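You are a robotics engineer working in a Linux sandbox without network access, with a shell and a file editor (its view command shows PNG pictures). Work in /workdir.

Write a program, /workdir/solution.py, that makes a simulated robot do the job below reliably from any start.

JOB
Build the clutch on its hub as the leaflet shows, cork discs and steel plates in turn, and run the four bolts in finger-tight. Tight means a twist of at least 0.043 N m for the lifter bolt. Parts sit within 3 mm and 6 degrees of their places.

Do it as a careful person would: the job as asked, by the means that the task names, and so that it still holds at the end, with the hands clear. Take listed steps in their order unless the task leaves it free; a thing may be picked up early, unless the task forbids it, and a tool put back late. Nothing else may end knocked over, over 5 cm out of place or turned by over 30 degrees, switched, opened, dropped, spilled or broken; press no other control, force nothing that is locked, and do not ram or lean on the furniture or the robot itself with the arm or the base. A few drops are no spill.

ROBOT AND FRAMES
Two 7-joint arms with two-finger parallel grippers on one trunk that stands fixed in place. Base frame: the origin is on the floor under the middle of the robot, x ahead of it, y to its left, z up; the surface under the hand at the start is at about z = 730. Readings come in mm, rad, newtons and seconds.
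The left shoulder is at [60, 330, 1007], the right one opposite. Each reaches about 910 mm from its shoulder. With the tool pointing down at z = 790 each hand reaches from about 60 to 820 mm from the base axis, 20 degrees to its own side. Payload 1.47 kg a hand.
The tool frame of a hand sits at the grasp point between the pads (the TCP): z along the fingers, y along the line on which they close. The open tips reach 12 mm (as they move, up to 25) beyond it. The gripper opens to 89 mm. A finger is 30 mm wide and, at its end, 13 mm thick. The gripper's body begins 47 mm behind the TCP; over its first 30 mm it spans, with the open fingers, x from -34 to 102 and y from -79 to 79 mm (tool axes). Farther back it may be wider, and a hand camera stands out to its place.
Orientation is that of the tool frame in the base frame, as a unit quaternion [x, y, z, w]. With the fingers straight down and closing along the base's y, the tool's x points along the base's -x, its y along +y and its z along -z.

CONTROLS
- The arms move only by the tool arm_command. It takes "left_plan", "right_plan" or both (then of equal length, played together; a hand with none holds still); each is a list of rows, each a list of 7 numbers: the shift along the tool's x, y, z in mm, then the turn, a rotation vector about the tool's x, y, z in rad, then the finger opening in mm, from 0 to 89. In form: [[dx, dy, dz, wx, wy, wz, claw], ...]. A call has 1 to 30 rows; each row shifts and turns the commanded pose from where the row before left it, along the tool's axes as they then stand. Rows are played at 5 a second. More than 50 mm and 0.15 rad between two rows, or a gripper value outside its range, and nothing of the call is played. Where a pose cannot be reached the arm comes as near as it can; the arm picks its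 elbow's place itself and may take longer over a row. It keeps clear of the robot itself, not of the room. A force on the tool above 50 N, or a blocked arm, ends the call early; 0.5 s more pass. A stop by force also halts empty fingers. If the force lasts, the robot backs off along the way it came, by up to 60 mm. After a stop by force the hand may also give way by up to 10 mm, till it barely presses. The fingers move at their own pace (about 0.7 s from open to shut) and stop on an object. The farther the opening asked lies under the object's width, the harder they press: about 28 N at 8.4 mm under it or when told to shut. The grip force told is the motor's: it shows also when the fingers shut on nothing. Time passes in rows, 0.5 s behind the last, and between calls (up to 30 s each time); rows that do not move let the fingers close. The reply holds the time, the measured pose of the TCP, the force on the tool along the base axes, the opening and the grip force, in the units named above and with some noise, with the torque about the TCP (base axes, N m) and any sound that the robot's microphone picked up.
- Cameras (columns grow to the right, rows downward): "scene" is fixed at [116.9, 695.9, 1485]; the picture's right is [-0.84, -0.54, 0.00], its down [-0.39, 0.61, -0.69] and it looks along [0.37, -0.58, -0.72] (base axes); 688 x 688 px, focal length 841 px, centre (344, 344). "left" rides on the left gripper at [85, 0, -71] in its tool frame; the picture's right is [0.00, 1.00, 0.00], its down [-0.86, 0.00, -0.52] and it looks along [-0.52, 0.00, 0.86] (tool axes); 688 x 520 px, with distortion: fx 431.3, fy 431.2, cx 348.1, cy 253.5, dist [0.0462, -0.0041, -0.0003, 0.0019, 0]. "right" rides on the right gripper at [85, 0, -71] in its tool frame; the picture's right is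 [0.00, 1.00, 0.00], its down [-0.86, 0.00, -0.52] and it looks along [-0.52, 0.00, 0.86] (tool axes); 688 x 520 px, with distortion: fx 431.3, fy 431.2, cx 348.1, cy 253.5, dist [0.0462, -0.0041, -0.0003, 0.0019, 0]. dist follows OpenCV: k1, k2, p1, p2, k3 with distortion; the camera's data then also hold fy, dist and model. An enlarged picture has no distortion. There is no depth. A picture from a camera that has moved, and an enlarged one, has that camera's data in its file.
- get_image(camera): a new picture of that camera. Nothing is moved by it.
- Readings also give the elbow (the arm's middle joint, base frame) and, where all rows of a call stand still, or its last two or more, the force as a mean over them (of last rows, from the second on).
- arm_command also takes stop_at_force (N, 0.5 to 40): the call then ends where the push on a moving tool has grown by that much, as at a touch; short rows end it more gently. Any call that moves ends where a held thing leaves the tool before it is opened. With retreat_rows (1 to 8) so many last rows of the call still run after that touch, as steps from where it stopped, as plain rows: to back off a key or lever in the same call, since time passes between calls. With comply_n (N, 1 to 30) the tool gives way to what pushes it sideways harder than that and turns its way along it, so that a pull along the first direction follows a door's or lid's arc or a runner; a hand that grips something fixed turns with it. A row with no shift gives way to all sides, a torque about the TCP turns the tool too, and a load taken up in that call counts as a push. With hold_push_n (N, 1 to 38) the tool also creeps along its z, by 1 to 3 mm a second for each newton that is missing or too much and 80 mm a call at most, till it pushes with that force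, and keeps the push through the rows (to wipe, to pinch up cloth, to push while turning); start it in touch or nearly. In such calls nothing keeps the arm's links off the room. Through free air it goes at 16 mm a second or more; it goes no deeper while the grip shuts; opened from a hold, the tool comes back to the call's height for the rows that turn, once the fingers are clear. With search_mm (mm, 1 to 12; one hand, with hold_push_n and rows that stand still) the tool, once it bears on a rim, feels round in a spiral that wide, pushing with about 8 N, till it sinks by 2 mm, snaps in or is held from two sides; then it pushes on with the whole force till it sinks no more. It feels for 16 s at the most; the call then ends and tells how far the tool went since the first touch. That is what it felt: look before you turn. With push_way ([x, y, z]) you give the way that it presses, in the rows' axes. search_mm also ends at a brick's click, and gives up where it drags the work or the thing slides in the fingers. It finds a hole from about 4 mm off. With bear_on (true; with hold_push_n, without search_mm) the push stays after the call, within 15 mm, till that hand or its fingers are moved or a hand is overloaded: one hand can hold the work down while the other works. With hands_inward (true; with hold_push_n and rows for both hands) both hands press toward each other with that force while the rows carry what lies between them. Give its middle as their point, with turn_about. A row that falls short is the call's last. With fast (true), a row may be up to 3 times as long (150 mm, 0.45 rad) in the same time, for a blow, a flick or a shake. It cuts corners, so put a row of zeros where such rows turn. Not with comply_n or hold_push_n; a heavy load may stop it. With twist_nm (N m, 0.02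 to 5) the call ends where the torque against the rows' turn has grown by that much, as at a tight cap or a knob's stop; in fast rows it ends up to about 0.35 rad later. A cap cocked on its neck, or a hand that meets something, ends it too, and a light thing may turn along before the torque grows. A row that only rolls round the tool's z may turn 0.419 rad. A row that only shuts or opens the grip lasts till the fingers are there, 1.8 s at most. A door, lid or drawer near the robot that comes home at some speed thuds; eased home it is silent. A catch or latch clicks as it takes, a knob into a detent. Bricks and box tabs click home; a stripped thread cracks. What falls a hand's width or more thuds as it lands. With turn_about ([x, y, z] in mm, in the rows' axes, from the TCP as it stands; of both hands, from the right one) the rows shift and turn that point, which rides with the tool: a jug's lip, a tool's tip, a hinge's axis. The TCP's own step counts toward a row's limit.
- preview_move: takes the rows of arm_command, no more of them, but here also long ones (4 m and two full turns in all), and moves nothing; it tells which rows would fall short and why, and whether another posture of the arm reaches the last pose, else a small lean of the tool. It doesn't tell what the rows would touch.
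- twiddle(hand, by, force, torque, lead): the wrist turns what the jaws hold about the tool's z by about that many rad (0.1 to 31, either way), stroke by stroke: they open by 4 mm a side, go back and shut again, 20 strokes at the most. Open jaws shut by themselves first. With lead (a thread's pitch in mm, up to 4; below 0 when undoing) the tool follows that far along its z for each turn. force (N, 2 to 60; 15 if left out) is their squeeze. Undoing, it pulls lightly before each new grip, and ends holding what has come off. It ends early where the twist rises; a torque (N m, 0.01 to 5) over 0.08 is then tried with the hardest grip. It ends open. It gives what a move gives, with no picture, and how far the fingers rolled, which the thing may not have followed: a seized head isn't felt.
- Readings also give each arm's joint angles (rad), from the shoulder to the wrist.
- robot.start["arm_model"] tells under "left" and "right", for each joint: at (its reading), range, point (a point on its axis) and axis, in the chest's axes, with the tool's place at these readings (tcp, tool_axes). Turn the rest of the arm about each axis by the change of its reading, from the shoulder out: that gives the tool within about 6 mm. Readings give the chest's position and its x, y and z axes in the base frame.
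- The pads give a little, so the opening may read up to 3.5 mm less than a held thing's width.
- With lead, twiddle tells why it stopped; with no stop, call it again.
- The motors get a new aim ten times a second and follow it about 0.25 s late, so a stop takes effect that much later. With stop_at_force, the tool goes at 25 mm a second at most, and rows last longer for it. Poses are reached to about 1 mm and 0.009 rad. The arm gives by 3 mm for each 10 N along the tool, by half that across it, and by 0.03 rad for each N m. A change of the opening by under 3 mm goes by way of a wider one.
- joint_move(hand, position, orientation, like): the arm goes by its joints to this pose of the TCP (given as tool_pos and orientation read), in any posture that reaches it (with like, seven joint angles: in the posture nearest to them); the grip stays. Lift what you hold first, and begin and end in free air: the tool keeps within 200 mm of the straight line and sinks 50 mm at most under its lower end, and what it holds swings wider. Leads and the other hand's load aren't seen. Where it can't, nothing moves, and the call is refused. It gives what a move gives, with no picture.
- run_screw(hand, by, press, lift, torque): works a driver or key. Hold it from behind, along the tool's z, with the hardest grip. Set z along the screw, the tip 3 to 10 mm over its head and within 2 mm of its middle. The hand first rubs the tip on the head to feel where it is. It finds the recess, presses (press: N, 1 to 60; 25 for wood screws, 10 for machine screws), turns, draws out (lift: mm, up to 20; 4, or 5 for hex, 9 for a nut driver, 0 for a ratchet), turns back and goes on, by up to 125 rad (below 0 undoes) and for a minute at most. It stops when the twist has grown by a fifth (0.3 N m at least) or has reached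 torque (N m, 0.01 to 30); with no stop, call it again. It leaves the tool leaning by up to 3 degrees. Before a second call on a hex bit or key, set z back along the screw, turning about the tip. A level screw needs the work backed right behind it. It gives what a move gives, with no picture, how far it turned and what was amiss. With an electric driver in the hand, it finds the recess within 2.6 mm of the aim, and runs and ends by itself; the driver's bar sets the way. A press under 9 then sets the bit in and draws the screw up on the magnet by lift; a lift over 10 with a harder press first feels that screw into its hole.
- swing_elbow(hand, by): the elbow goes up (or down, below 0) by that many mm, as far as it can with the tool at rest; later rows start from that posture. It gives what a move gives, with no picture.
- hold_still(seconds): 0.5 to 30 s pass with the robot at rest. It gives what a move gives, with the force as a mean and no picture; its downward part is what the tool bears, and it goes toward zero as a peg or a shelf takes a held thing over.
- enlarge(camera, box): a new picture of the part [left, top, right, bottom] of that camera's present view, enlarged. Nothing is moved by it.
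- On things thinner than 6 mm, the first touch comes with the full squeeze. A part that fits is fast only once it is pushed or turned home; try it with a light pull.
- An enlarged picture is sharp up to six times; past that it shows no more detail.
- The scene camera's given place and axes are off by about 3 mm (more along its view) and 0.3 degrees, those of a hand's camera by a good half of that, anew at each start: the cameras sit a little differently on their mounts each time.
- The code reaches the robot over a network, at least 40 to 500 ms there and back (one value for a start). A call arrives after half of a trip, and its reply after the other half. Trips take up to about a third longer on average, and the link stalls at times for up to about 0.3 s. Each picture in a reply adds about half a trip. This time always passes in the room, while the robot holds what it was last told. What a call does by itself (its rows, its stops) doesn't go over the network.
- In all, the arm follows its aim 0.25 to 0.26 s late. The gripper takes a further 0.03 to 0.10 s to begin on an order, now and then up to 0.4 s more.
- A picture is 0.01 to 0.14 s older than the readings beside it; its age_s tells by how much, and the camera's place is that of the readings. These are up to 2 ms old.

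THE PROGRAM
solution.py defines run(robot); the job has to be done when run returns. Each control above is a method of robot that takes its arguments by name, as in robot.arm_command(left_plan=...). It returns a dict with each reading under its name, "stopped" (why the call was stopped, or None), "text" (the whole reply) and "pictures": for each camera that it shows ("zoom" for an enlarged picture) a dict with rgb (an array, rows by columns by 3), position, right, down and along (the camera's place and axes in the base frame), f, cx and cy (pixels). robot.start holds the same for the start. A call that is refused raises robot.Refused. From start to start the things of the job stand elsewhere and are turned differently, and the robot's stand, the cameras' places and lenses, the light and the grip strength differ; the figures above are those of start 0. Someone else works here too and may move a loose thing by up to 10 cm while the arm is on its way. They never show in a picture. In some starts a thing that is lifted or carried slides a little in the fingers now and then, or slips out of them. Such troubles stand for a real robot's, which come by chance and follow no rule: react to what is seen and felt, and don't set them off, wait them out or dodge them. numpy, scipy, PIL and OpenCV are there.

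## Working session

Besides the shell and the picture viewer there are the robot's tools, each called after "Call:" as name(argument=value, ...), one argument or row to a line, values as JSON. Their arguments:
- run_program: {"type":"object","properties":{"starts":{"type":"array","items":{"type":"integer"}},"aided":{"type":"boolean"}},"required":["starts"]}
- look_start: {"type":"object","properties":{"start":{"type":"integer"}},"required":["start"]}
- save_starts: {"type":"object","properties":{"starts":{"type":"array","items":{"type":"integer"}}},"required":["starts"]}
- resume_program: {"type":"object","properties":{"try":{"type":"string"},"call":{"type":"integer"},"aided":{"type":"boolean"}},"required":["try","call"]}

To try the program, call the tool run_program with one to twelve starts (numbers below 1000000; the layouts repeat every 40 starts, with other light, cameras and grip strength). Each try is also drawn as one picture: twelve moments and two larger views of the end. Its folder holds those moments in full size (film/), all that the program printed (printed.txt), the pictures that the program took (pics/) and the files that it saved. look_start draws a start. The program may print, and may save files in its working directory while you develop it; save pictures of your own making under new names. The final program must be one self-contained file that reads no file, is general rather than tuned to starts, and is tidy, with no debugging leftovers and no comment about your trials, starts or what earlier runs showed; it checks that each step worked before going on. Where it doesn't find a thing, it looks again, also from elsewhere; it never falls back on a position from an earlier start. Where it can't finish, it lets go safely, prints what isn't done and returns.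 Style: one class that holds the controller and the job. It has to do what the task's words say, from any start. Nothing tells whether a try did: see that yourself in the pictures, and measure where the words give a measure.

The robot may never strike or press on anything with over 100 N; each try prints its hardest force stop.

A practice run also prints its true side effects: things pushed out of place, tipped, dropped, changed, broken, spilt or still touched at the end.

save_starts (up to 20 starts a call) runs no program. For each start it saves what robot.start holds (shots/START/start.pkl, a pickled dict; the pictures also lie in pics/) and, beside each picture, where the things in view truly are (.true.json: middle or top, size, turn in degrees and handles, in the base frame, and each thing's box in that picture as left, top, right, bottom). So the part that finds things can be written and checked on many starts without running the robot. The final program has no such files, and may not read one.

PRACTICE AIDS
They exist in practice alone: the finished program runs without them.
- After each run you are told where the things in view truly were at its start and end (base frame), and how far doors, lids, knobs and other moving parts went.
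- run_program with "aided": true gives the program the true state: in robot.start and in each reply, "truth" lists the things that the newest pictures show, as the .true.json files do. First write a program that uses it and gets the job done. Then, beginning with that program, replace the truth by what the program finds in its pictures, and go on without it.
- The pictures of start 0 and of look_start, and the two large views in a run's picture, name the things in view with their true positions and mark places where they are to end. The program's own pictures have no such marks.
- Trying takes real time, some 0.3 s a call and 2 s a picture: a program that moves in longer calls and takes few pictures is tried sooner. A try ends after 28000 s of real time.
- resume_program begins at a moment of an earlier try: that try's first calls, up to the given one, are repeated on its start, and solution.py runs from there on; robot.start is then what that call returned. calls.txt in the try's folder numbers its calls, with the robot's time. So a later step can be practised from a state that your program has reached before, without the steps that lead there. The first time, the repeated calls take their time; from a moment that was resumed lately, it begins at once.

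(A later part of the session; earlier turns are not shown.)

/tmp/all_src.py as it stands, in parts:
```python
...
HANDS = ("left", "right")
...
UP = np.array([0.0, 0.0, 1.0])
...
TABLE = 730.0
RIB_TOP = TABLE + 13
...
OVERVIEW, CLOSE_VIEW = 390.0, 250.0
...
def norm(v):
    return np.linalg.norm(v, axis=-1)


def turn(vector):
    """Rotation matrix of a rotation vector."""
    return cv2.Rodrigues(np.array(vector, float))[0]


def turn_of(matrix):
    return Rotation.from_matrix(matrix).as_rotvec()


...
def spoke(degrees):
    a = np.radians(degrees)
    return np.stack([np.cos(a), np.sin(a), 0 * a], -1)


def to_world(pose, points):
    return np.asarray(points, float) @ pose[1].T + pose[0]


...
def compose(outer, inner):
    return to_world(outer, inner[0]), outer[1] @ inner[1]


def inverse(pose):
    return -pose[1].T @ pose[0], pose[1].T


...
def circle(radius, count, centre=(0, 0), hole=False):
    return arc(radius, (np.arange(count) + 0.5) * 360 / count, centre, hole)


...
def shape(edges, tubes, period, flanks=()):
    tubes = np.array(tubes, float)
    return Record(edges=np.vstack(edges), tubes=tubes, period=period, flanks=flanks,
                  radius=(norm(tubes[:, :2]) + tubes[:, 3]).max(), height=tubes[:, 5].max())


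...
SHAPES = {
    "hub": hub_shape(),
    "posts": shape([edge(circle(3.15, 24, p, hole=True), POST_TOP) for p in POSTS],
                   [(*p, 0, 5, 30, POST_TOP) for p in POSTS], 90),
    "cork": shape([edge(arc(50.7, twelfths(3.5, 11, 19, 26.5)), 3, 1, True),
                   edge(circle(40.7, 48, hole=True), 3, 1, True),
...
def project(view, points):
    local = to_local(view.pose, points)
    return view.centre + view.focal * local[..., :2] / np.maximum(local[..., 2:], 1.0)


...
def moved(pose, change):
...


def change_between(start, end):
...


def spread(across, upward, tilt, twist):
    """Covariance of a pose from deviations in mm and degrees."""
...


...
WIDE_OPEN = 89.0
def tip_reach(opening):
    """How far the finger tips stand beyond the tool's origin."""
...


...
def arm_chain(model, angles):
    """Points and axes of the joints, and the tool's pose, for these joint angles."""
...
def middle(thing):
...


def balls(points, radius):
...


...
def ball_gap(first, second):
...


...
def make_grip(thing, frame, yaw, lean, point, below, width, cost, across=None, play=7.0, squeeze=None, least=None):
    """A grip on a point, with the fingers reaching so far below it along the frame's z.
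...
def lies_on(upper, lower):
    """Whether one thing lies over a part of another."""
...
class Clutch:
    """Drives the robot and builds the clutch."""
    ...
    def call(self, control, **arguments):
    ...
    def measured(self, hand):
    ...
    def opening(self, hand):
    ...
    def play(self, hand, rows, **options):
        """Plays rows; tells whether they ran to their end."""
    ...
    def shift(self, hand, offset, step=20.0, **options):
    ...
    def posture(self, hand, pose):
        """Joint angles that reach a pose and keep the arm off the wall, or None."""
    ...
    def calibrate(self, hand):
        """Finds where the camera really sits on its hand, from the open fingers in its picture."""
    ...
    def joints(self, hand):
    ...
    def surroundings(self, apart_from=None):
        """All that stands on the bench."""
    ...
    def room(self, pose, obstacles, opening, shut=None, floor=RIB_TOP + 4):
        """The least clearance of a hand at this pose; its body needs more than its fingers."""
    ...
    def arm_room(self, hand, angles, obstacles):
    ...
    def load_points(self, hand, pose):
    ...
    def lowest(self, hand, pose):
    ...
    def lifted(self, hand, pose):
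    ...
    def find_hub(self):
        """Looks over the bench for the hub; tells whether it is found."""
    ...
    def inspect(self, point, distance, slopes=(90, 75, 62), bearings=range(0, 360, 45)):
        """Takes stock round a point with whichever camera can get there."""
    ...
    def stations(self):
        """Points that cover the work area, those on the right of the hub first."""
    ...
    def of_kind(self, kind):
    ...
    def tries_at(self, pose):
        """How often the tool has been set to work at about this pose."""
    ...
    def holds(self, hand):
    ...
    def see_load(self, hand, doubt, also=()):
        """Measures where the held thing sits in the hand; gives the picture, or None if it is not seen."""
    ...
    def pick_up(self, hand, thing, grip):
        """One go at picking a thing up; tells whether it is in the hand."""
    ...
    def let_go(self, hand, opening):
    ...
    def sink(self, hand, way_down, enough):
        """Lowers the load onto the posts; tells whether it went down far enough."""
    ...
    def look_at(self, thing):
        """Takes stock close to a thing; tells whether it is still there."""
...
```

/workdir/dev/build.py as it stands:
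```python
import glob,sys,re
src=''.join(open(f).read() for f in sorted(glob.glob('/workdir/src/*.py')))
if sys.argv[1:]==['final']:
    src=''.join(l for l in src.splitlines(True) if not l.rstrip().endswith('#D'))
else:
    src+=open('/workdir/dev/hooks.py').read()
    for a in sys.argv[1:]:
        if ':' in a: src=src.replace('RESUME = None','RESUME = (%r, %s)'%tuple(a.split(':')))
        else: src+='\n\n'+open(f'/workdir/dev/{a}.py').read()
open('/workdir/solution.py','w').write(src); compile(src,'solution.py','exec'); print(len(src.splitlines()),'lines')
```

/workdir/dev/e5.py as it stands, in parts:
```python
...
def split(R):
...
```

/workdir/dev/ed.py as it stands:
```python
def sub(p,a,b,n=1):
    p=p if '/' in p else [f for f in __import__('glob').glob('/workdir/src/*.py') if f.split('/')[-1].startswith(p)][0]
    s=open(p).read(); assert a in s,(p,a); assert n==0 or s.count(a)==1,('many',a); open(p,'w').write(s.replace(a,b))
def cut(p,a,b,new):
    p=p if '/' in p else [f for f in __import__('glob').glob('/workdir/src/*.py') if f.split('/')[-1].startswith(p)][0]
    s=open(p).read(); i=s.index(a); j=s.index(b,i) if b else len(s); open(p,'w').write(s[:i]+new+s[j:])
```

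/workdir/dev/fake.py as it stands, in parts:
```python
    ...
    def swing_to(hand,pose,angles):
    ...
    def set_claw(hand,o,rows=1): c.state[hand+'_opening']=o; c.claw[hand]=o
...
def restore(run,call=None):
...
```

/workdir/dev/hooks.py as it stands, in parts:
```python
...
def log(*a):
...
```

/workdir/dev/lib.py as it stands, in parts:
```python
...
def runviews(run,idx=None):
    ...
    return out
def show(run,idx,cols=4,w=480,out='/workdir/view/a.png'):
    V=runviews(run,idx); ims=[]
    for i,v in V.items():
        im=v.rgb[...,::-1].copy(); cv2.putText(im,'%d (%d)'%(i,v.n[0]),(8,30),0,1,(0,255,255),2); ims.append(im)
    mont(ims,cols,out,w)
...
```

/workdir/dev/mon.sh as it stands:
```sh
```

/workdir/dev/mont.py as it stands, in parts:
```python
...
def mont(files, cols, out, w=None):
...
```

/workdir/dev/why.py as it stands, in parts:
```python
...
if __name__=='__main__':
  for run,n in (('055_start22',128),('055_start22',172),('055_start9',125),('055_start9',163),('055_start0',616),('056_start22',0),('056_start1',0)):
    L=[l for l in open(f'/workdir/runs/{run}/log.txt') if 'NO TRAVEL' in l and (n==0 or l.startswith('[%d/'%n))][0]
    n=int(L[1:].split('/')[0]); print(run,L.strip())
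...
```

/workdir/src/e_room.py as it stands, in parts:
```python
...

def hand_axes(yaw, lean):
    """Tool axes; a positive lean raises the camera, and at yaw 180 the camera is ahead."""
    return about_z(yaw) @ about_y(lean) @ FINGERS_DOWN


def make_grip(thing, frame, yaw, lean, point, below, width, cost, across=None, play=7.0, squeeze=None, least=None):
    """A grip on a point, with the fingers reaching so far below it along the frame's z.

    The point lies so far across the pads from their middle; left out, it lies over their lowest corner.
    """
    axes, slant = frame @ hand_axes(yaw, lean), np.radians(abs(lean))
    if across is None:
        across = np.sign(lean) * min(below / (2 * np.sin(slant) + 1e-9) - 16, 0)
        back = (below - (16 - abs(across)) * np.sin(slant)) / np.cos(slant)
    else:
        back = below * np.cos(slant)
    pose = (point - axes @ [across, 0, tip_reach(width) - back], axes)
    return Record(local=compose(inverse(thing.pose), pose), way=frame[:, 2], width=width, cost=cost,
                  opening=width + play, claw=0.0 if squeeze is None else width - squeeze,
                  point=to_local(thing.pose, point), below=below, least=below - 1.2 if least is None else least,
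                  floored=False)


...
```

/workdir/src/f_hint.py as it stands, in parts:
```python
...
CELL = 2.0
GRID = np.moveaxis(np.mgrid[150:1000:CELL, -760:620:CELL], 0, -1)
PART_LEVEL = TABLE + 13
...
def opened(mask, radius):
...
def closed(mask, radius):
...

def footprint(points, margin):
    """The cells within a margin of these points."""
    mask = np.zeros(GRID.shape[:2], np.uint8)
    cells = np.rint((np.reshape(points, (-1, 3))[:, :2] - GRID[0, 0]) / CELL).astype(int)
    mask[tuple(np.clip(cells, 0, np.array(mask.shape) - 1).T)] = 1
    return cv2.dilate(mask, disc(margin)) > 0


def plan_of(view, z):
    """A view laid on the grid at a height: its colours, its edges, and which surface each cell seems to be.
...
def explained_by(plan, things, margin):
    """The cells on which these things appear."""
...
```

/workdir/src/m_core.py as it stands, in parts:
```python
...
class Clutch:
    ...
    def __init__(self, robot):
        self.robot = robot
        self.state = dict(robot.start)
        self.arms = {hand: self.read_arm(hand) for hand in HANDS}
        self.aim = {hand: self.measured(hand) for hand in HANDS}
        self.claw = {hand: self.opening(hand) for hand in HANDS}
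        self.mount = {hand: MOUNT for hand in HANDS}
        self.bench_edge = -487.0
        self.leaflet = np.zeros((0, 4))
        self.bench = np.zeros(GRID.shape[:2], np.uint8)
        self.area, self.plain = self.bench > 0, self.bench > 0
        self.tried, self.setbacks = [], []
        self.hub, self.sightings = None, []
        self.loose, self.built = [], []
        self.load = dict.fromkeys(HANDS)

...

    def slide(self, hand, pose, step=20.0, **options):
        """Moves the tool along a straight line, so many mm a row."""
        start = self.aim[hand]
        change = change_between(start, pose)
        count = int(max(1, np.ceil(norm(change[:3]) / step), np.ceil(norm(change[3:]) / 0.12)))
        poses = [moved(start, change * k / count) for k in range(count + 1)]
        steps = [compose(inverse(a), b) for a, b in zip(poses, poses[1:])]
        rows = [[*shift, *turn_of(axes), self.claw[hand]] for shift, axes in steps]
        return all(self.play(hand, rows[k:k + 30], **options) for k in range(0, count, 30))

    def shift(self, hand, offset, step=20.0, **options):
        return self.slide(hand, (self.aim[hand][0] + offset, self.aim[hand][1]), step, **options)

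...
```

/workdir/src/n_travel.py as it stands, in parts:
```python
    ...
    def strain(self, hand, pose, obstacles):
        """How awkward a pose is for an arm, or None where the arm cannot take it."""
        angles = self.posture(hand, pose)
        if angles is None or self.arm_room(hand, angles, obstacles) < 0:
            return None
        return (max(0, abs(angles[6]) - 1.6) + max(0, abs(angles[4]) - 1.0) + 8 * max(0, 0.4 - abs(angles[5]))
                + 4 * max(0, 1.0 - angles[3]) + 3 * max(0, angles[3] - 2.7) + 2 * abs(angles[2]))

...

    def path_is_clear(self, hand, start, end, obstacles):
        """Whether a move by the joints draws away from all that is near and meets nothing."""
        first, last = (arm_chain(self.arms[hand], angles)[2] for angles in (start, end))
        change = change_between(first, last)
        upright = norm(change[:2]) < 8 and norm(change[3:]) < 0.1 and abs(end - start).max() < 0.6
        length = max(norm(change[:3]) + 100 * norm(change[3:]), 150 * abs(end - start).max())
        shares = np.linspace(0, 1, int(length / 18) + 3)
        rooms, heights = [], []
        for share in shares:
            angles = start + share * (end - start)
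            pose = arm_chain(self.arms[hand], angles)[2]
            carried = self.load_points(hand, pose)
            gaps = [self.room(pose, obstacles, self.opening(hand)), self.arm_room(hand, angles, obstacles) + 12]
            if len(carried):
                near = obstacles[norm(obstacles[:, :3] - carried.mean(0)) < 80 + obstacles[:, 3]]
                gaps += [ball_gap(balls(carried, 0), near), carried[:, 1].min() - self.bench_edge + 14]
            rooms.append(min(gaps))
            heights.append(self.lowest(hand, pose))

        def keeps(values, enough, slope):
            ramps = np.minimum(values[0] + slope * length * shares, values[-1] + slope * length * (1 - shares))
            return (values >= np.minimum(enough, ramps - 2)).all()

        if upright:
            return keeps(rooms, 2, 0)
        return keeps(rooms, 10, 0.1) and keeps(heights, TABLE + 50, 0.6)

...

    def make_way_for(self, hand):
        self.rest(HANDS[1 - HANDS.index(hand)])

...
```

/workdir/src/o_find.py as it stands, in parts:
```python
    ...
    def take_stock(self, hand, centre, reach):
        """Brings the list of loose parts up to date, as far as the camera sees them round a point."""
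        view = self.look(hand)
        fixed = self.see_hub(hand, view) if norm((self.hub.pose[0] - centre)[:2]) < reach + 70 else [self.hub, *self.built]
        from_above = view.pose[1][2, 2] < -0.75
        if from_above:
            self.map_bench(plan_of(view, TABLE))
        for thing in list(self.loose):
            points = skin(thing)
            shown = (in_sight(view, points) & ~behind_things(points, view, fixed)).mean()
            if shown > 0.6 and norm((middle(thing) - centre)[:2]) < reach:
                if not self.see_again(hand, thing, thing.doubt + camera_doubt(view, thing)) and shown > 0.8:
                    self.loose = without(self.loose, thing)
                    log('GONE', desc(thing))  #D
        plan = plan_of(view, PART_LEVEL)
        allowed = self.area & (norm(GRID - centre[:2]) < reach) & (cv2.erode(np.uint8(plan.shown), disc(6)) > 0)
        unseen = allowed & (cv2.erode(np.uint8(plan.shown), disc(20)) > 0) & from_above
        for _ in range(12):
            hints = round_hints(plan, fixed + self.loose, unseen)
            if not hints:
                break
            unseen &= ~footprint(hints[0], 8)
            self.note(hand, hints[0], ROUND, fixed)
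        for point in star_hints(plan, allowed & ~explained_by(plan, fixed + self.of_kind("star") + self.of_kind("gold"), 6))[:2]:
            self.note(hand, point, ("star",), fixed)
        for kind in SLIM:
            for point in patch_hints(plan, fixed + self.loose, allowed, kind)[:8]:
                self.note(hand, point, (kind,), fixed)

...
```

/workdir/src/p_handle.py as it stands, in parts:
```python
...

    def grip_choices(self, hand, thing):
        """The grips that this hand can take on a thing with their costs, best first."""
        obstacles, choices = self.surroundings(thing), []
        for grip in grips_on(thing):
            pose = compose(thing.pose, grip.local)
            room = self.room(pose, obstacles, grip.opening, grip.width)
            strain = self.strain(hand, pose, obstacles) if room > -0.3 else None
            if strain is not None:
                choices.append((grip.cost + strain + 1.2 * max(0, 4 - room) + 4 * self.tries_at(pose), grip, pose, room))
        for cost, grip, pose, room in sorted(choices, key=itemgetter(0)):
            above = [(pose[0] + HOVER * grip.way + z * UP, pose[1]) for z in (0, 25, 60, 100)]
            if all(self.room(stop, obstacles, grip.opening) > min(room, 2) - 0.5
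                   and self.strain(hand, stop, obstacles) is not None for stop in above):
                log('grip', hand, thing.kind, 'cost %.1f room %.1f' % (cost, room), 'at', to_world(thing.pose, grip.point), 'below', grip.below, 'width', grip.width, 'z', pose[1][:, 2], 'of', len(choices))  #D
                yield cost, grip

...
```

```bash
cd /workdir/dev && sed -n 75,149p ../src/f_hint.py && cat > q.py <<'E'
from fake import *
def ribs_round(plan, point, things):
    near = (norm(GRID - point[:2]) < 95) & opened(closed(plan.blue | plan.green, 6), 4) & plan.shown & ~explained_by(plan, things, 6)
    if near.sum() < 200: return np.zeros((0,4)), None
    across = np.degrees(np.angle(plan.edges[near].sum())) / 2
    offsets = np.rint((GRID[near] - point[:2]) @ spoke(across)[:2] / CELL).astype(int) + 50
    strength = np.bincount(offsets, (plan.edges[near] * np.exp(-2j * np.radians(across))).real) / (np.bincount(offsets) + 5)
    lines = (np.nonzero(strength > 0.2)[0] - 50) * CELL
    pts=[np.r_[point[:2], RIB_TOP-1] + o * spoke(across) + s * spoke(across + 90) for o in lines for s in range(-70, 71, 3)]
    return balls(np.reshape(pts,(-1,3)),1), strength
ims=[]
for run in ('055_start22','055_start9','055_start0','056_start1'):
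    L=[l for l in open(f'/workdir/runs/{run}/log.txt') if 'inspect' in l and '250.0' in l]
    seen=[]
    for l in L:
        n,p=map(int,l[1:l.index(']')].split('/')); pt=np.array(l.split('[')[2].split(']')[0].split(),float)
        if any(norm(pt-s)<20 for s in seen) or len(seen)>=5: continue
        seen.append(pt)
        v=runviews(run,[p+1])[p+1]; c=restore(run,n+6); plan=plan_of(v,PART_LEVEL)
        r,s=ribs_round(plan,pt,[c.hub]+c.loose)
        im=v.rgb[...,::-1].copy()
        for u in project(v,r[:,:3]): cv2.circle(im,(int(u[0]),int(u[1])),1,(0,0,255),-1)
        u=project(v,pt).astype(int); x,y=np.clip(u-[200,150],0,[288,220]); ims.append(cv2.resize(im[y:y+300,x:x+400],(480,360)))
mont(ims,4,'/workdir/view/a.png',480)
E
python3 q.py
```

```text
    cells = np.nonzero((response > least) & (response >= cv2.dilate(response, disc(apart))))
    log('peaks', np.c_[GRID[cells], 100 * response[cells]].round().astype(int).tolist()[:12])  #D
    return [np.r_[cell, plan.z] for cell in GRID[cells][np.argsort(-response[cells])]]


def hub_hints(plan):
    """Middles of grey discs with red round them, most likely first."""
    return peaks_of(plan, on_circles(plan.red, (62,), 4) * on_circles(plan.grey, (12, 28, 42), 5), 0.08, 30)


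def round_hints(plan, things, allowed):
    """Middles of what may be plates (two circles) or cork discs (a reddish band) other than these things."""
    new = plan.shown & ~explained_by(plan, things, 3)
    redness = cv2.morphologyEx(cv2.blur(plan.tint @ np.float32([1, 0.5]), (2, 2)), cv2.MORPH_TOPHAT, disc(10))
    edges, band = plan.edges * new, np.minimum(redness / 0.16, 1) * new
    response = np.max([on_circles(edges, (40.4, 51), 1.6, 2), on_circles(edges, (31, 54.5), 1.6, 2),
                       on_circles(band, (45.5,), 2) - on_circles(band, (33, 58), 2)], 0)
    return peaks_of(plan, response * allowed, 0.27, 6)


def star_hints(plan, allowed):
    """Middles of dark rings the size of the star plate's bearing with metal round them."""
    darkness = on_circles(plan.light, (13,), 1) - on_circles(plan.light, (8,), 1)
    return peaks_of(plan, darkness * on_circles(plan.grey, (4, 8, 11), 1.5) * allowed, 0.36, 16)


def patch_hints(plan, things, allowed, kind):
    """Middles of patches with the colour and size of a spring or bolt; the things begin with the hub."""
    base = norm(GRID - on_level(plan.view, project(plan.view, things[0].pose[0]), plan.z)[:2]) < FLANGE
    if kind == "spring":
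        mask = closed((plan.navy | plan.blue & base) & ~explained_by(plan, things[1:], 3), 8)
    else:
        mask = opened((plan.grey | plan.wood & base) & ~explained_by(plan, things, 4), CELL)
    count, labels = cv2.connectedComponents((mask & allowed).astype(np.uint8))
    patches = sorted((np.nonzero(labels == label) for label in range(1, count)), key=lambda cells: -len(cells[0]))
    return [np.r_[GRID[cells].mean(0), plan.z] for cells in patches
            if 8 <= len(cells[0]) <= 350 and plan.light[cells].std() > 0.07]


def first_guess(view, kind, axes, point, floor, covers):
    """The pose on a floor at which what shows of a part appears in the direction of a point."""
    points, pixel = SURFACES[kind][::3] @ axes.T, project(view, point)
    lift = floor - points[:, 2].min()
    origin = np.r_[on_level(view, pixel, lift + points[:, 2].mean())[:2] - points[:, :2].mean(0), lift]
    for _ in range(3 if kind in SLIM else 0):
        shown = (points + origin)[~behind_things(points + origin, view, covers[:1])]
        if len(shown):
            origin += 0.8 * (on_level(view, pixel, shown[:, 2].mean()) - shown.mean(0))
    return origin, axes


def recognise(view, point, kinds, floor, covers):
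    """The part of one of these kinds that a view shows best in the direction of a point."""
    ray = np.r_[(view.pose[0] - point) / (view.pose[0] - point)[2], 0, 0, 0]
    fits = []
    for kind in kinds:
        for tilt, step, doubt in LIES[kind]:
            prior = spread(2.5, 0.7, doubt, 0.4 * step if 20 < tilt < 160 else 3) + 4.5 ** 2 * np.outer(ray, ray)
            for angle in range(0, 180 if tilt == 90 else 360, step):
                pose = first_guess(view, kind, about_z(angle) @ about_y(tilt), point, floor, covers)
                found = fit(view, kind, pose, prior, covers, True)
                fits.append((found.score + found.proof - 0.012 * doubt, found))
            best = max(fits, key=itemgetter(0))[1]
            if convincing(best, 0.2):
                return best
    return best


def lies_on(upper, lower):
    """Whether one thing lies over a part of another."""
    if upper is lower or norm(middle(upper) - middle(lower)) > SHAPES[upper.kind].radius + SHAPES[lower.kind].radius:
        return False
    tops, bottoms = skin(upper), skin(lower)
    first, second = np.nonzero(cdist(tops[:, :2], bottoms[:, :2]) < 1.5)
    return len(first) > 12 and (tops[first, 2] - bottoms[second, 2]).mean() > 0
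```

View /workdir/view/a.png

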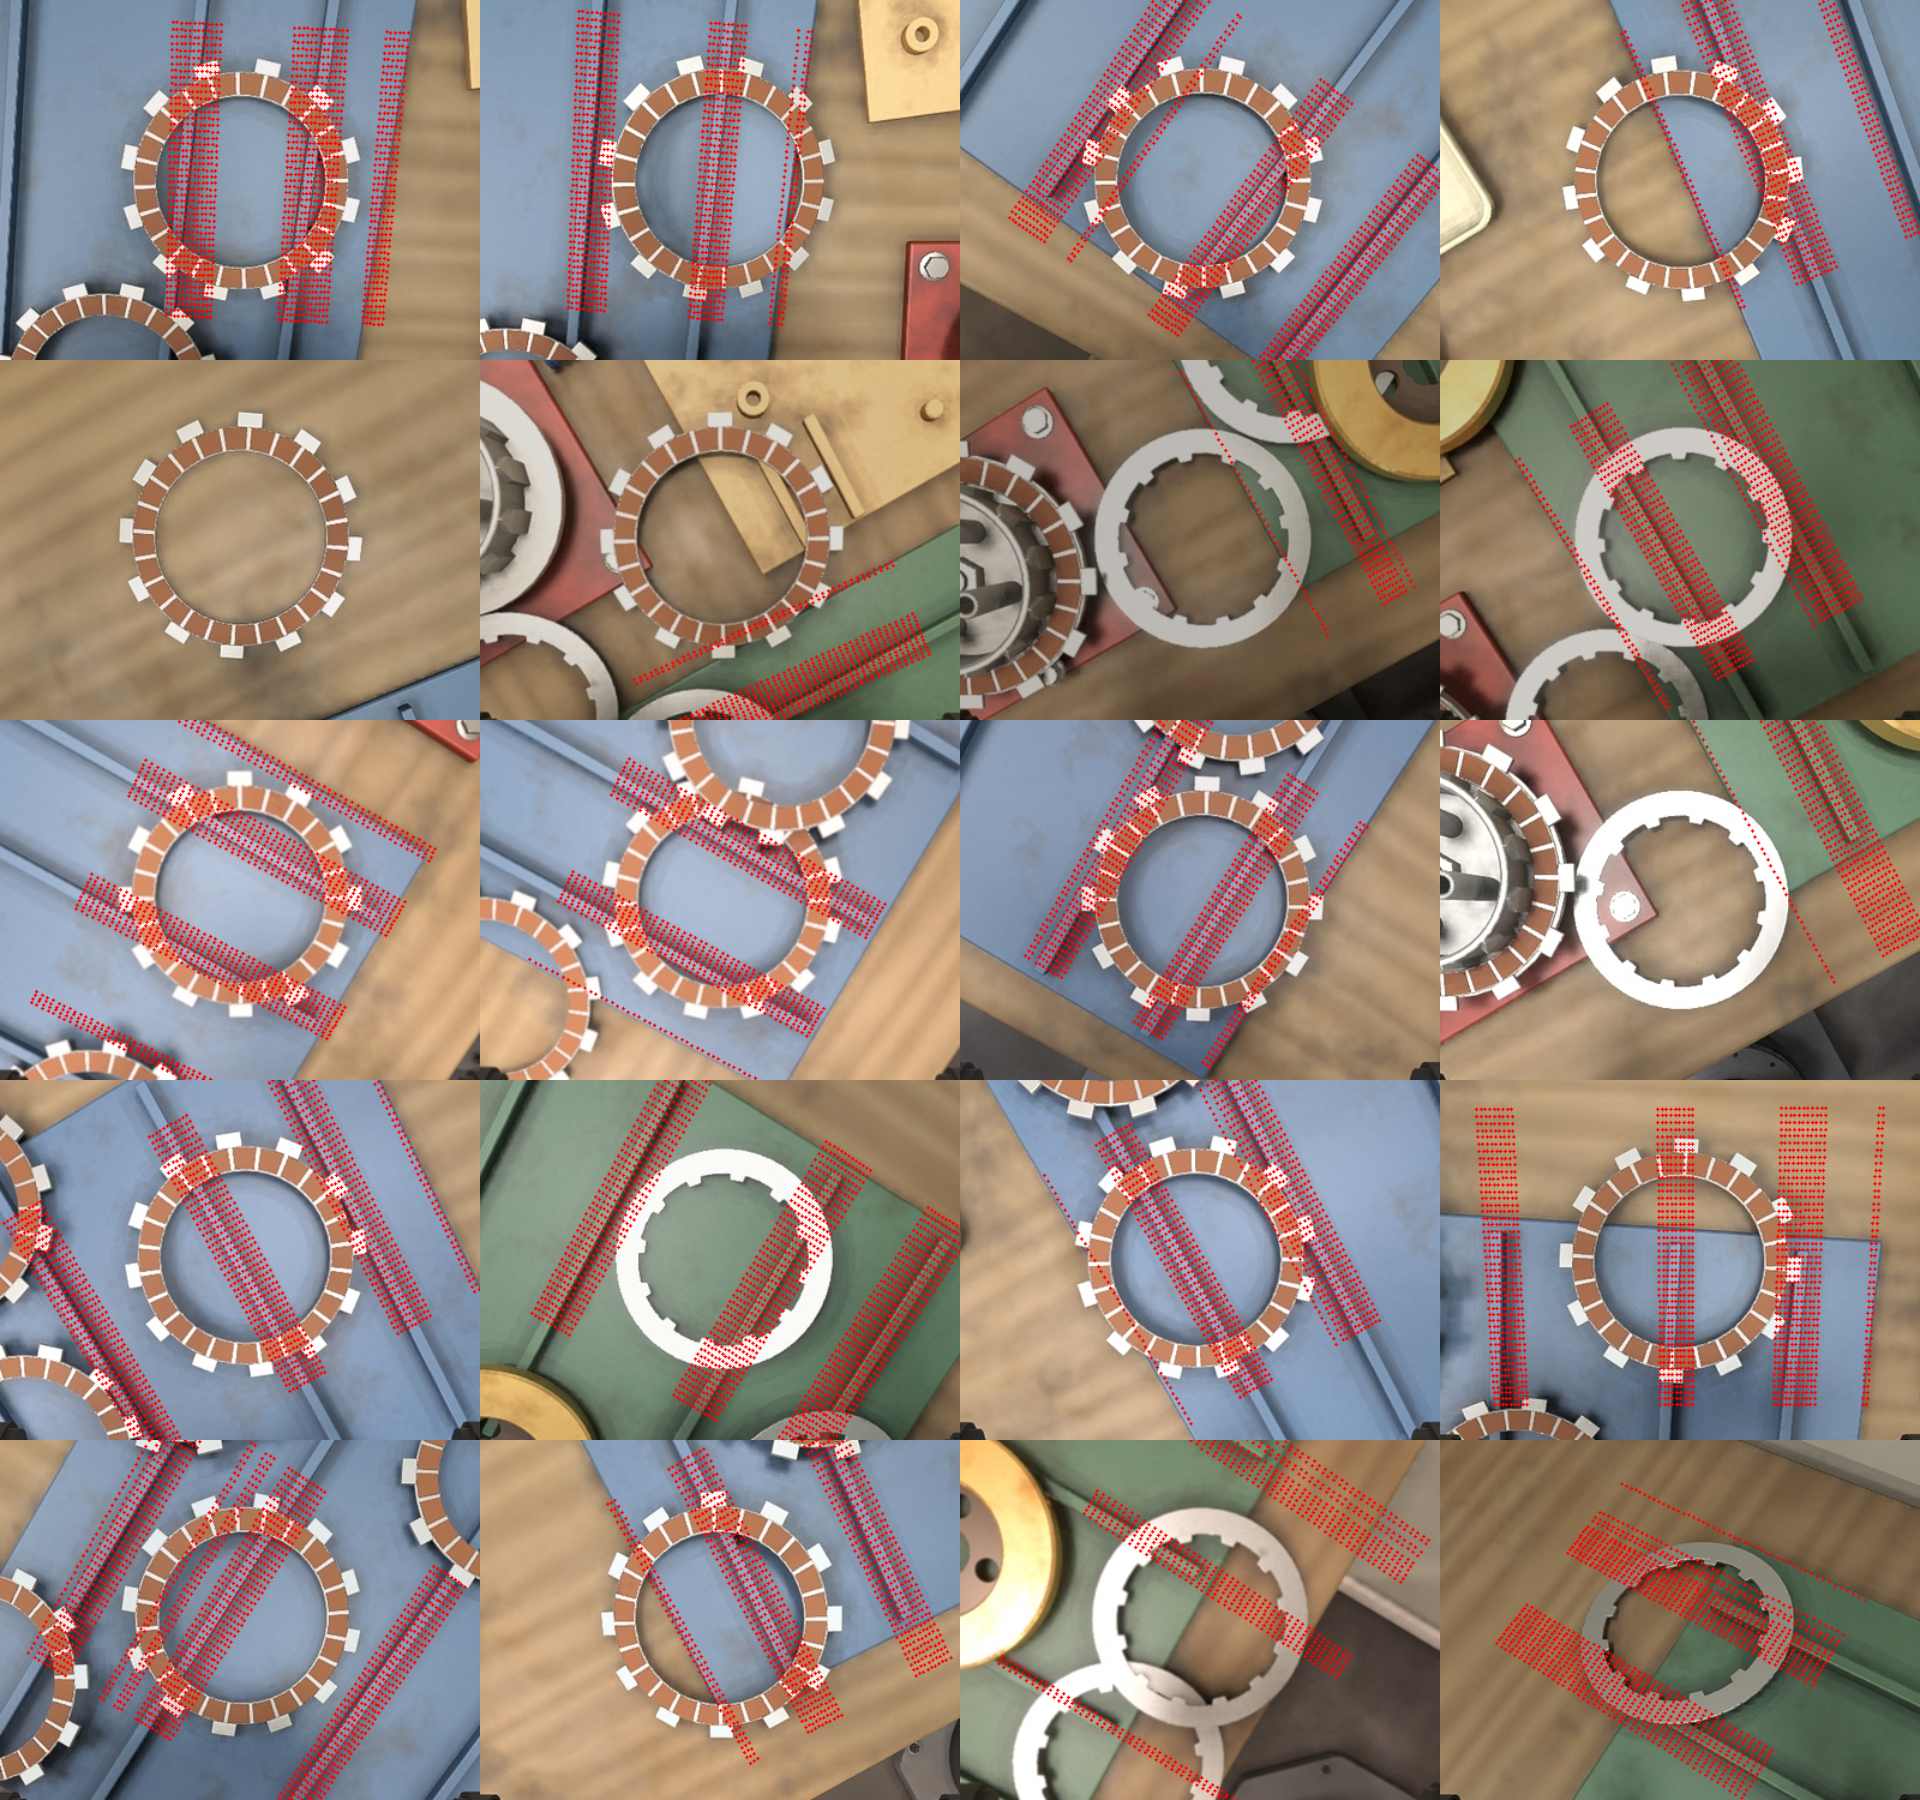

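```bash
cd /workdir/dev && python3 - <<'E'
from ed import *
# --- planner
sub('n_travel','''        if angles is None or self.arm_room(hand, angles, obstacles) < 0:
            return None''','''        if angles is None or abs(angles[5]) < 0.2 or abs(angles[6]) > 2.6 or self.arm_room(hand, angles, obstacles) < 0:
            return None''')
cut('n_travel','    def path_is_clear','    def make_way_for','''    def way_is_clear(self, hand, postures, obstacles):
        """Whether an arm that goes through these postures draws away from all that is near and meets nothing."""
        poses = [arm_chain(self.arms[hand], angles)[2] for angles in postures]
        changes = np.array([change_between(poses[0], pose) for pose in poses])
        steps = np.diff(changes, axis=0, prepend=0)
        gone = np.cumsum(norm(steps[:, :3]) + 100 * norm(steps[:, 3:]))
        rooms = []
        for angles, pose in zip(postures, poses):
            carried = self.load_points(hand, pose)
            gaps = [self.room(pose, obstacles, self.opening(hand)), self.arm_room(hand, angles, obstacles) + 12]
            if len(carried):
                near = obstacles[norm(obstacles[:, :3] - carried.mean(0)) < 80 + obstacles[:, 3]]
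                gaps += [ball_gap(balls(carried, 0), near), carried[:, 1].min() - self.bench_edge + 14]
            rooms.append(min(gaps))

        def keeps(values, enough, slope):
            ramps = np.minimum(values[0] + slope * gone, values[-1] + slope * (gone[-1] - gone))
            return (values >= np.minimum(enough, ramps - 2)).all()

        if norm(changes[:, :2]).max() < 8 and norm(changes[:, 3:]).max() < 0.1:
            return keeps(rooms, 2, 0)
        return keeps(rooms, 10, 0.1) and keeps([self.lowest(hand, pose) for pose in poses], TABLE + 50, 0.6)

    def swing_is_clear(self, hand, start, end, obstacles):
        count = int(max(norm(change_between(*(arm_chain(self.arms[hand], angles)[2] for angles in (start, end)))[:3]),
                        250 * abs(end - start).max()) / 22)
        return self.way_is_clear(hand, np.linspace(start, end, count + 3), obstacles)

    def line_is_clear(self, hand, start, end, obstacles):
        postures = [self.posture(hand, pose) for pose in poses_between(start, end, 25)]
        return (all(angles is not None and abs(angles[6]) < 2.7 for angles in postures)
                and abs(np.diff(postures, axis=0)).max() < 0.7 and self.way_is_clear(hand, postures, obstacles))

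    def rest_pose(self, hand):
        return np.array([370, 470 if hand == "left" else self.bench_edge + 170, 1000.0]), hand_axes(180, 0)

    def rise(self, hand):
        """Lifts the tool straight up, and the elbow too if the arm has let it sink."""
        self.slide(hand, self.lifted(hand, self.aim[hand]))
        if abs(self.joints(hand)[2]) > 0.6:
            self.call("swing_elbow", hand=hand, by=300)
            log('ELBOW', np.degrees(self.joints(hand)).round())  #D

    def carry(self, hand, pose):
        """Takes the load to a pose along straight lines, without swinging it; tells whether it got there."""
        stops = [self.aim[hand], self.lifted(hand, self.aim[hand]), self.lifted(hand, pose), pose]
        obstacles = self.obstacles(hand)
        return (all(self.line_is_clear(hand, a, b, obstacles) for a, b in zip(stops, stops[1:]))
                and self.follow(hand, [step for a, b in zip(stops, stops[1:]) for step in poses_between(a, b, 25)[1:]])
                and norm(self.measured(hand)[0] - pose[0]) < 6)

    def swing_by_route(self, hand, pose):
        obstacles, over, rest = self.obstacles(hand), self.lifted(hand, pose), self.rest_pose(hand)
        high = self.lifted(hand, self.aim[hand])
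        halfway, above = ((high[0] + over[0]) / 2 + [-40, 0, 80], rest[1]), (high[0] + 100 * UP, high[1])
        for route in ([], [over], [high], [high, over], [high, halfway, over], [above, over], [high, rest, over],
                      [above, rest, over]):
            route = [stop for stop in route if min(norm(change_between(stop, end)) for end in (self.aim[hand], pose)) > 1e-3]
            postures = [self.joints(hand)] + [self.posture(hand, stop) for stop in (*route, pose)]
            if all(angles is not None for angles in postures) and all(
                    self.swing_is_clear(hand, a, b, obstacles) for a, b in zip(postures, postures[1:])):
                log('travel', hand, len(route), pose[0], np.degrees(postures[-1]).round())  #D
                return all(self.swing_to(hand, stop, angles) for stop, angles in zip((*route, pose), postures[1:]))
        return False

    def travel(self, hand, pose):
        """Takes the tool to a pose by a clear route; tells whether it got there."""
        if self.swing_by_route(hand, pose):
            return True
        log('RISE', hand, np.degrees(self.joints(hand)).round())  #D
        self.rise(hand)
        arrived = self.swing_by_route(hand, pose)
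        if not arrived: log('NO TRAVEL', hand, pose[0], pose[1][:, 2], pose[1][:, 0])  #D
        return arrived

    def rest(self, hand):
        if norm(self.aim[hand][0] - self.rest_pose(hand)[0]) > 10:
            self.travel(hand, self.rest_pose(hand))

''')
cut('m_core','    def slide','    def shift','''    def follow(self, hand, poses, **options):
        """Moves the tool through poses, a row for each."""
        steps = [compose(inverse(a), b) for a, b in zip([self.aim[hand], *poses], poses)]
        rows = [[*shift, *turn_of(axes), self.claw[hand]] for shift, axes in steps]
        return all(self.play(hand, rows[k:k + 30], **options) for k in range(0, len(rows), 30))

    def slide(self, hand, pose, step=20.0, **options):
        """Moves the tool along a straight line, so many mm a row."""
        return self.follow(hand, poses_between(self.aim[hand], pose, step)[1:], **options)

''')
sub('e_room','''def hand_axes(''','''def poses_between(start, end, step):
    """Poses along a straight line, both ends included, at most a step apart."""
    change = change_between(start, end)
    count = int(max(1, np.ceil(norm(change[:3]) / step), np.ceil(norm(change[3:]) / 0.12)))
    return [moved(start, change * k / count) for k in range(count + 1)]


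def hand_axes(''')
# --- roughness
sub('f_hint','''def footprint(points, margin):
    """The cells within a margin of these points."""
    mask = np.zeros(GRID.shape[:2], np.uint8)
    cells = np.rint((np.reshape(points, (-1, 3))[:, :2] - GRID[0, 0]) / CELL).astype(int)
    mask[tuple(np.clip(cells, 0, np.array(mask.shape) - 1).T)] = 1
''','''def cells_of(points):
    cells = np.rint((np.reshape(points, (-1, 3))[:, :2] - GRID[0, 0]) / CELL).astype(int)
    return tuple(np.clip(cells, 0, np.array(GRID.shape[:2]) - 1).T)


def footprint(points, margin):
    """The cells within a margin of these points."""
    mask = np.zeros(GRID.shape[:2], np.uint8)
    mask[cells_of(points)] = 1
''')
sub('m_core',"        self.tried, self.setbacks","        self.rough = np.zeros(GRID.shape[:2], np.float16)\n        self.tried, self.setbacks")
sub('o_find','''        plan = plan_of(view, PART_LEVEL)
''','''        plan = plan_of(view, PART_LEVEL)
        self.rough = np.float16(abs(plan.edges) * ~explained_by(plan, fixed + self.loose, 6))
''')
sub('p_handle','''    def grip_choices(''','''    def roughness(self, pose, grip):
        """How much of a rib or an edge shows where the finger tips go down beside a disc or plate."""
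        tips = to_world(pose, [(x, side * (grip.opening / 2 + y), tip_reach(grip.opening))
                               for x, y, side in product(range(-16, 17, 4), (3, 6, 9), (-1, 1))])
        heights = tips @ grip.way
        return self.rough[cells_of(tips[heights < heights.min() + grip.below + 1])].mean()

    def grip_choices(''')
sub('p_handle',"                choices.append((grip.cost + strain + 1.2 * max(0, 4 - room) + 4 * self.tries_at(pose), grip, pose, room))","""                cost = grip.cost + strain + 1.2 * max(0, 4 - room) + 4 * self.tries_at(pose)
                choices.append((cost + grip.reaches_under * self.roughness(pose, grip), grip, pose, room))""")
sub('p_handle',"'width', grip.width, 'z'","'width', grip.width, 'rough %.2f' % self.roughness(pose, grip), 'z'")
sub('e_room',"                  floored=False)","                  floored=False, reaches_under=0)")
sub('p_handle',"obstacles, choices = self.surroundings(thing), []","obstacles, choices = self.surroundings(thing), []")
E
cat > x6.py <<'E'
VARIANT = [None]
def rim_grips(thing):
    lean, beyond, squeeze = VARIANT[0]
    rims = {"cork": [(0, 40.1 if lean > 20 else 37.2, 57, 0)], "steel": [(15, 40.1, 51.1, 0)] if lean > 20 else [(0, 37.3, 51.1, 0)]}
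    half = SHAPES[thing.kind].height / 2
    for first, inner, outer, cost in rims[thing.kind]:
        for angle in range(first, 360, 30):
            point = to_world(thing.pose, spoke(float(angle)) * (inner + outer) / 2 + half * UP)
            free = point[2] - half - (TABLE + 6)
            for side in (-90, 90):
                grip = make_grip(thing, thing.pose[1], angle + side, lean, point, half + beyond, outer - inner,
                                 cost + 2 * max(0, beyond + 1.5 - free), squeeze=squeeze, least=half + beyond - 1.5, across=0 if lean < 20 else None)
                grip.reaches_under = 20
                yield grip

def run(robot):
    c = Clutch(robot)
    for hand in HANDS:
        c.swing_to(hand, c.rest_pose(hand), c.posture(hand, c.rest_pose(hand)))
        c.set_claw(hand, WIDE_OPEN); c.calibrate(hand)
    c.find_hub()
    st = c.stations()
    for k in (4, 7): c.inspect(st[k], OVERVIEW)
    variants = [(0, 4, 9), (45, 5.5, 7), (45, 2.2, 6), (0, 4, 6), (30, 5.5, 7), (0, 2.5, 7), (45, 5.5, 7), (0, 4, 9)]
    for v in variants:
        VARIANT[0] = v
        for attempt in range(3):
            corks = [t for t in c.of_kind('cork') if not any(lies_on(o, t) for o in c.loose) and middle(t)[2] > 739]
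            if not corks: c.inspect(st[4], OVERVIEW); c.inspect(st[7], OVERVIEW); continue
            thing = min(corks, key=lambda t: 3 * t.failures - middle(t)[2] + norm(middle(t)[:2] - (480, 250)) / 60)
            if not c.look_at(thing): continue
            choice = next(c.grip_choices('left', thing), None)
            if not choice: thing.failures += 1; continue
            hand, grip = 'left', choice[1]
            log('TEST', v)
            if c.pick_up(hand, thing, grip): break
            thing.failures += 1; log('  no pick')
        else: continue
        low = c.aim[hand]
        c.shift(hand, 50 * UP)
        home = c.aim[hand]; ring = compose(home, c.load[hand].held); q0 = c.joints(hand)
        def check(name):
            ok = c.holds(hand); log('  after', name, ok)
            return ok and c.see_load(hand, spread(1.5, 1.5, 3, 3))
        def steps():
            c.call('hold_still', seconds=4)
            yield 'still'
            c.shift(hand, np.array([0, 120, 0]), 25); c.slide(hand, home, 25)
            yield 'level rows'
            up = (home[0] + 30 * UP, turn(0.8 * home[1][:, 1] * np.sign(home[1][2, 0] + 0.1)) @ home[1]); q = c.posture(hand, up)
            if q is not None and c.swing_is_clear(hand, q0, q, c.obstacles(hand)): c.swing_to(hand, up, q); c.swing_to(hand, home, q0); yield 'tilt joints'
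        for name in steps():
            if not check(name): break
        if c.holds(hand):
            c.slide(hand, low); c.shift(hand, -30 * UP, 4, stop_at_force=3)
        c.let_go(hand, grip.opening); c.shift(hand, 60 * UP)
        c.loose.append(thing); c.tried.clear()
E
cd .. && python3 dev/build.py x6 && cd dev && python3 - <<'E'
from fake import *
exec(open('x6.py').read())
c=restore('055_start22',120); c.rough=np.zeros(GRID.shape[:2])
for h in HANDS: print(h,np.degrees(c.posture(h,c.rest_pose(h))).round(), c.travel(h,c.rest_pose(h)))
t=c.of_kind('cork')[0]
for v in [(0, 4, 9), (45, 5.5, 7)]:
    VARIANT[0]=v; t0=time.time(); ch=next(c.grip_choices('left',t)); print(time.time()-t0)
    pose=compose(t.pose,ch[1].local); print(c.travel('left',(pose[0]+15*UP,pose[1])), c.lowest('left',pose))
E
(setsid nohup bash /workdir/dev/mon.sh >/dev/null 2>&1 < /dev/null & disown); sleep 2; cat /workdir/dev/mon.log
```

```text
2037 lines
travel left 0 [ 370.  470. 1000.] [-24. -27.   0. 137.  -0.  70. -24.]
left [-24. -27.   0. 137.  -0.  70. -24.] True
travel right 0 [ 370. -370. 1000.] [ -7. -32.   0. 141.   0.  71.  -7.]
right [ -7. -32.   0. 141.   0.  71.  -7.] True
grip left cork cost 3.6 room 23.4 at [500.61 116.25 745.29] below 3.7 width 16.9 rough 0.00 z [-0.16 -0.69 -0.71] of 92
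0.8191664218902588
travel left 1 [502.17 122.65 785.87] [   9.   26.    0.  121.   59.   55. -139.]
True 751.1641581900116
grip left cork cost 3.6 room 23.4 at [500.61 116.25 745.29] below 3.7 width 16.9 rough 0.00 z [-0.16 -0.69 -0.71] of 92
0.8285918235778809
travel left 0 [502.17 122.65 785.87] [   9.   26.    0.  121.   59.   55. -139.]
True 751.1641581900116cat: /workdir/dev/mon.log: No such file or directory
```

```bash
cd /workdir/dev && ls -la mon*; which setsid nohup free ps; python3 - <<'E'
import lib
from fake import *
exec(open('x6.py').read(),lib.__dict__)
c=restore('055_start22',120); c.rough=np.zeros(GRID.shape[:2])
for h in HANDS: c.travel(h,c.rest_pose(h))
t=c.of_kind('cork')[0]
for v in [(0, 4, 9), (45, 5.5, 7)]:
    lib.VARIANT[0]=v; t0=time.time(); ch=next(c.grip_choices('left',t)); print(time.time()-t0)
    pose=compose(t.pose,ch[1].local); print(c.travel('left',(pose[0]+15*UP,pose[1])), c.lowest('left',pose))
E
```

```text
-rw-r--r-- 1 agent agent 249 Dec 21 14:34 mon.sh
-rw-r--r-- 1 agent agent 609 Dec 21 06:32 mont.py
/bin/nohup
/sbin/free
/sbin/ps
travel left 0 [ 370.  470. 1000.] [-24. -27.   0. 137.  -0.  70. -24.]
travel right 0 [ 370. -370. 1000.] [ -7. -32.   0. 141.   0.  71.  -7.]
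grip left cork cost 0.0 room 22.7 at [408.27 113.2  745.56] below 5.5 width 19.799999999999997 rough 0.00 z [-0.  0. -1.] of 16
0.08509421348571777
travel left 1 [408.33 113.14 780.46] [ 32.   9.  -0. 141.  -0.  30. -41.]
True 753.1928081628242
grip left cork cost 0.9 room 20.1 at [500.61 116.25 745.29] below 7.0 width 16.9 rough 0.00 z [-0.16 -0.69 -0.71] of 6
0.11112403869628906
travel left 2 [502.16 122.66 782.57] [   9.   27.    0.  121.   59.   55. -139.]
True 747.8641880919315which: no setsid in (/usr/local/sbin:/usr/local/bin:/usr/sbin:/usr/bin:/sbin:/bin)
```

```bash
cd /workdir && (nohup bash /workdir/dev/mon.sh >/dev/null 2>&1 < /dev/null & disown); sleep 1; cat dev/mon.log
```

```text
14:51:30 352 used 3635 avail load 0.08 rss 27 13 5 
```

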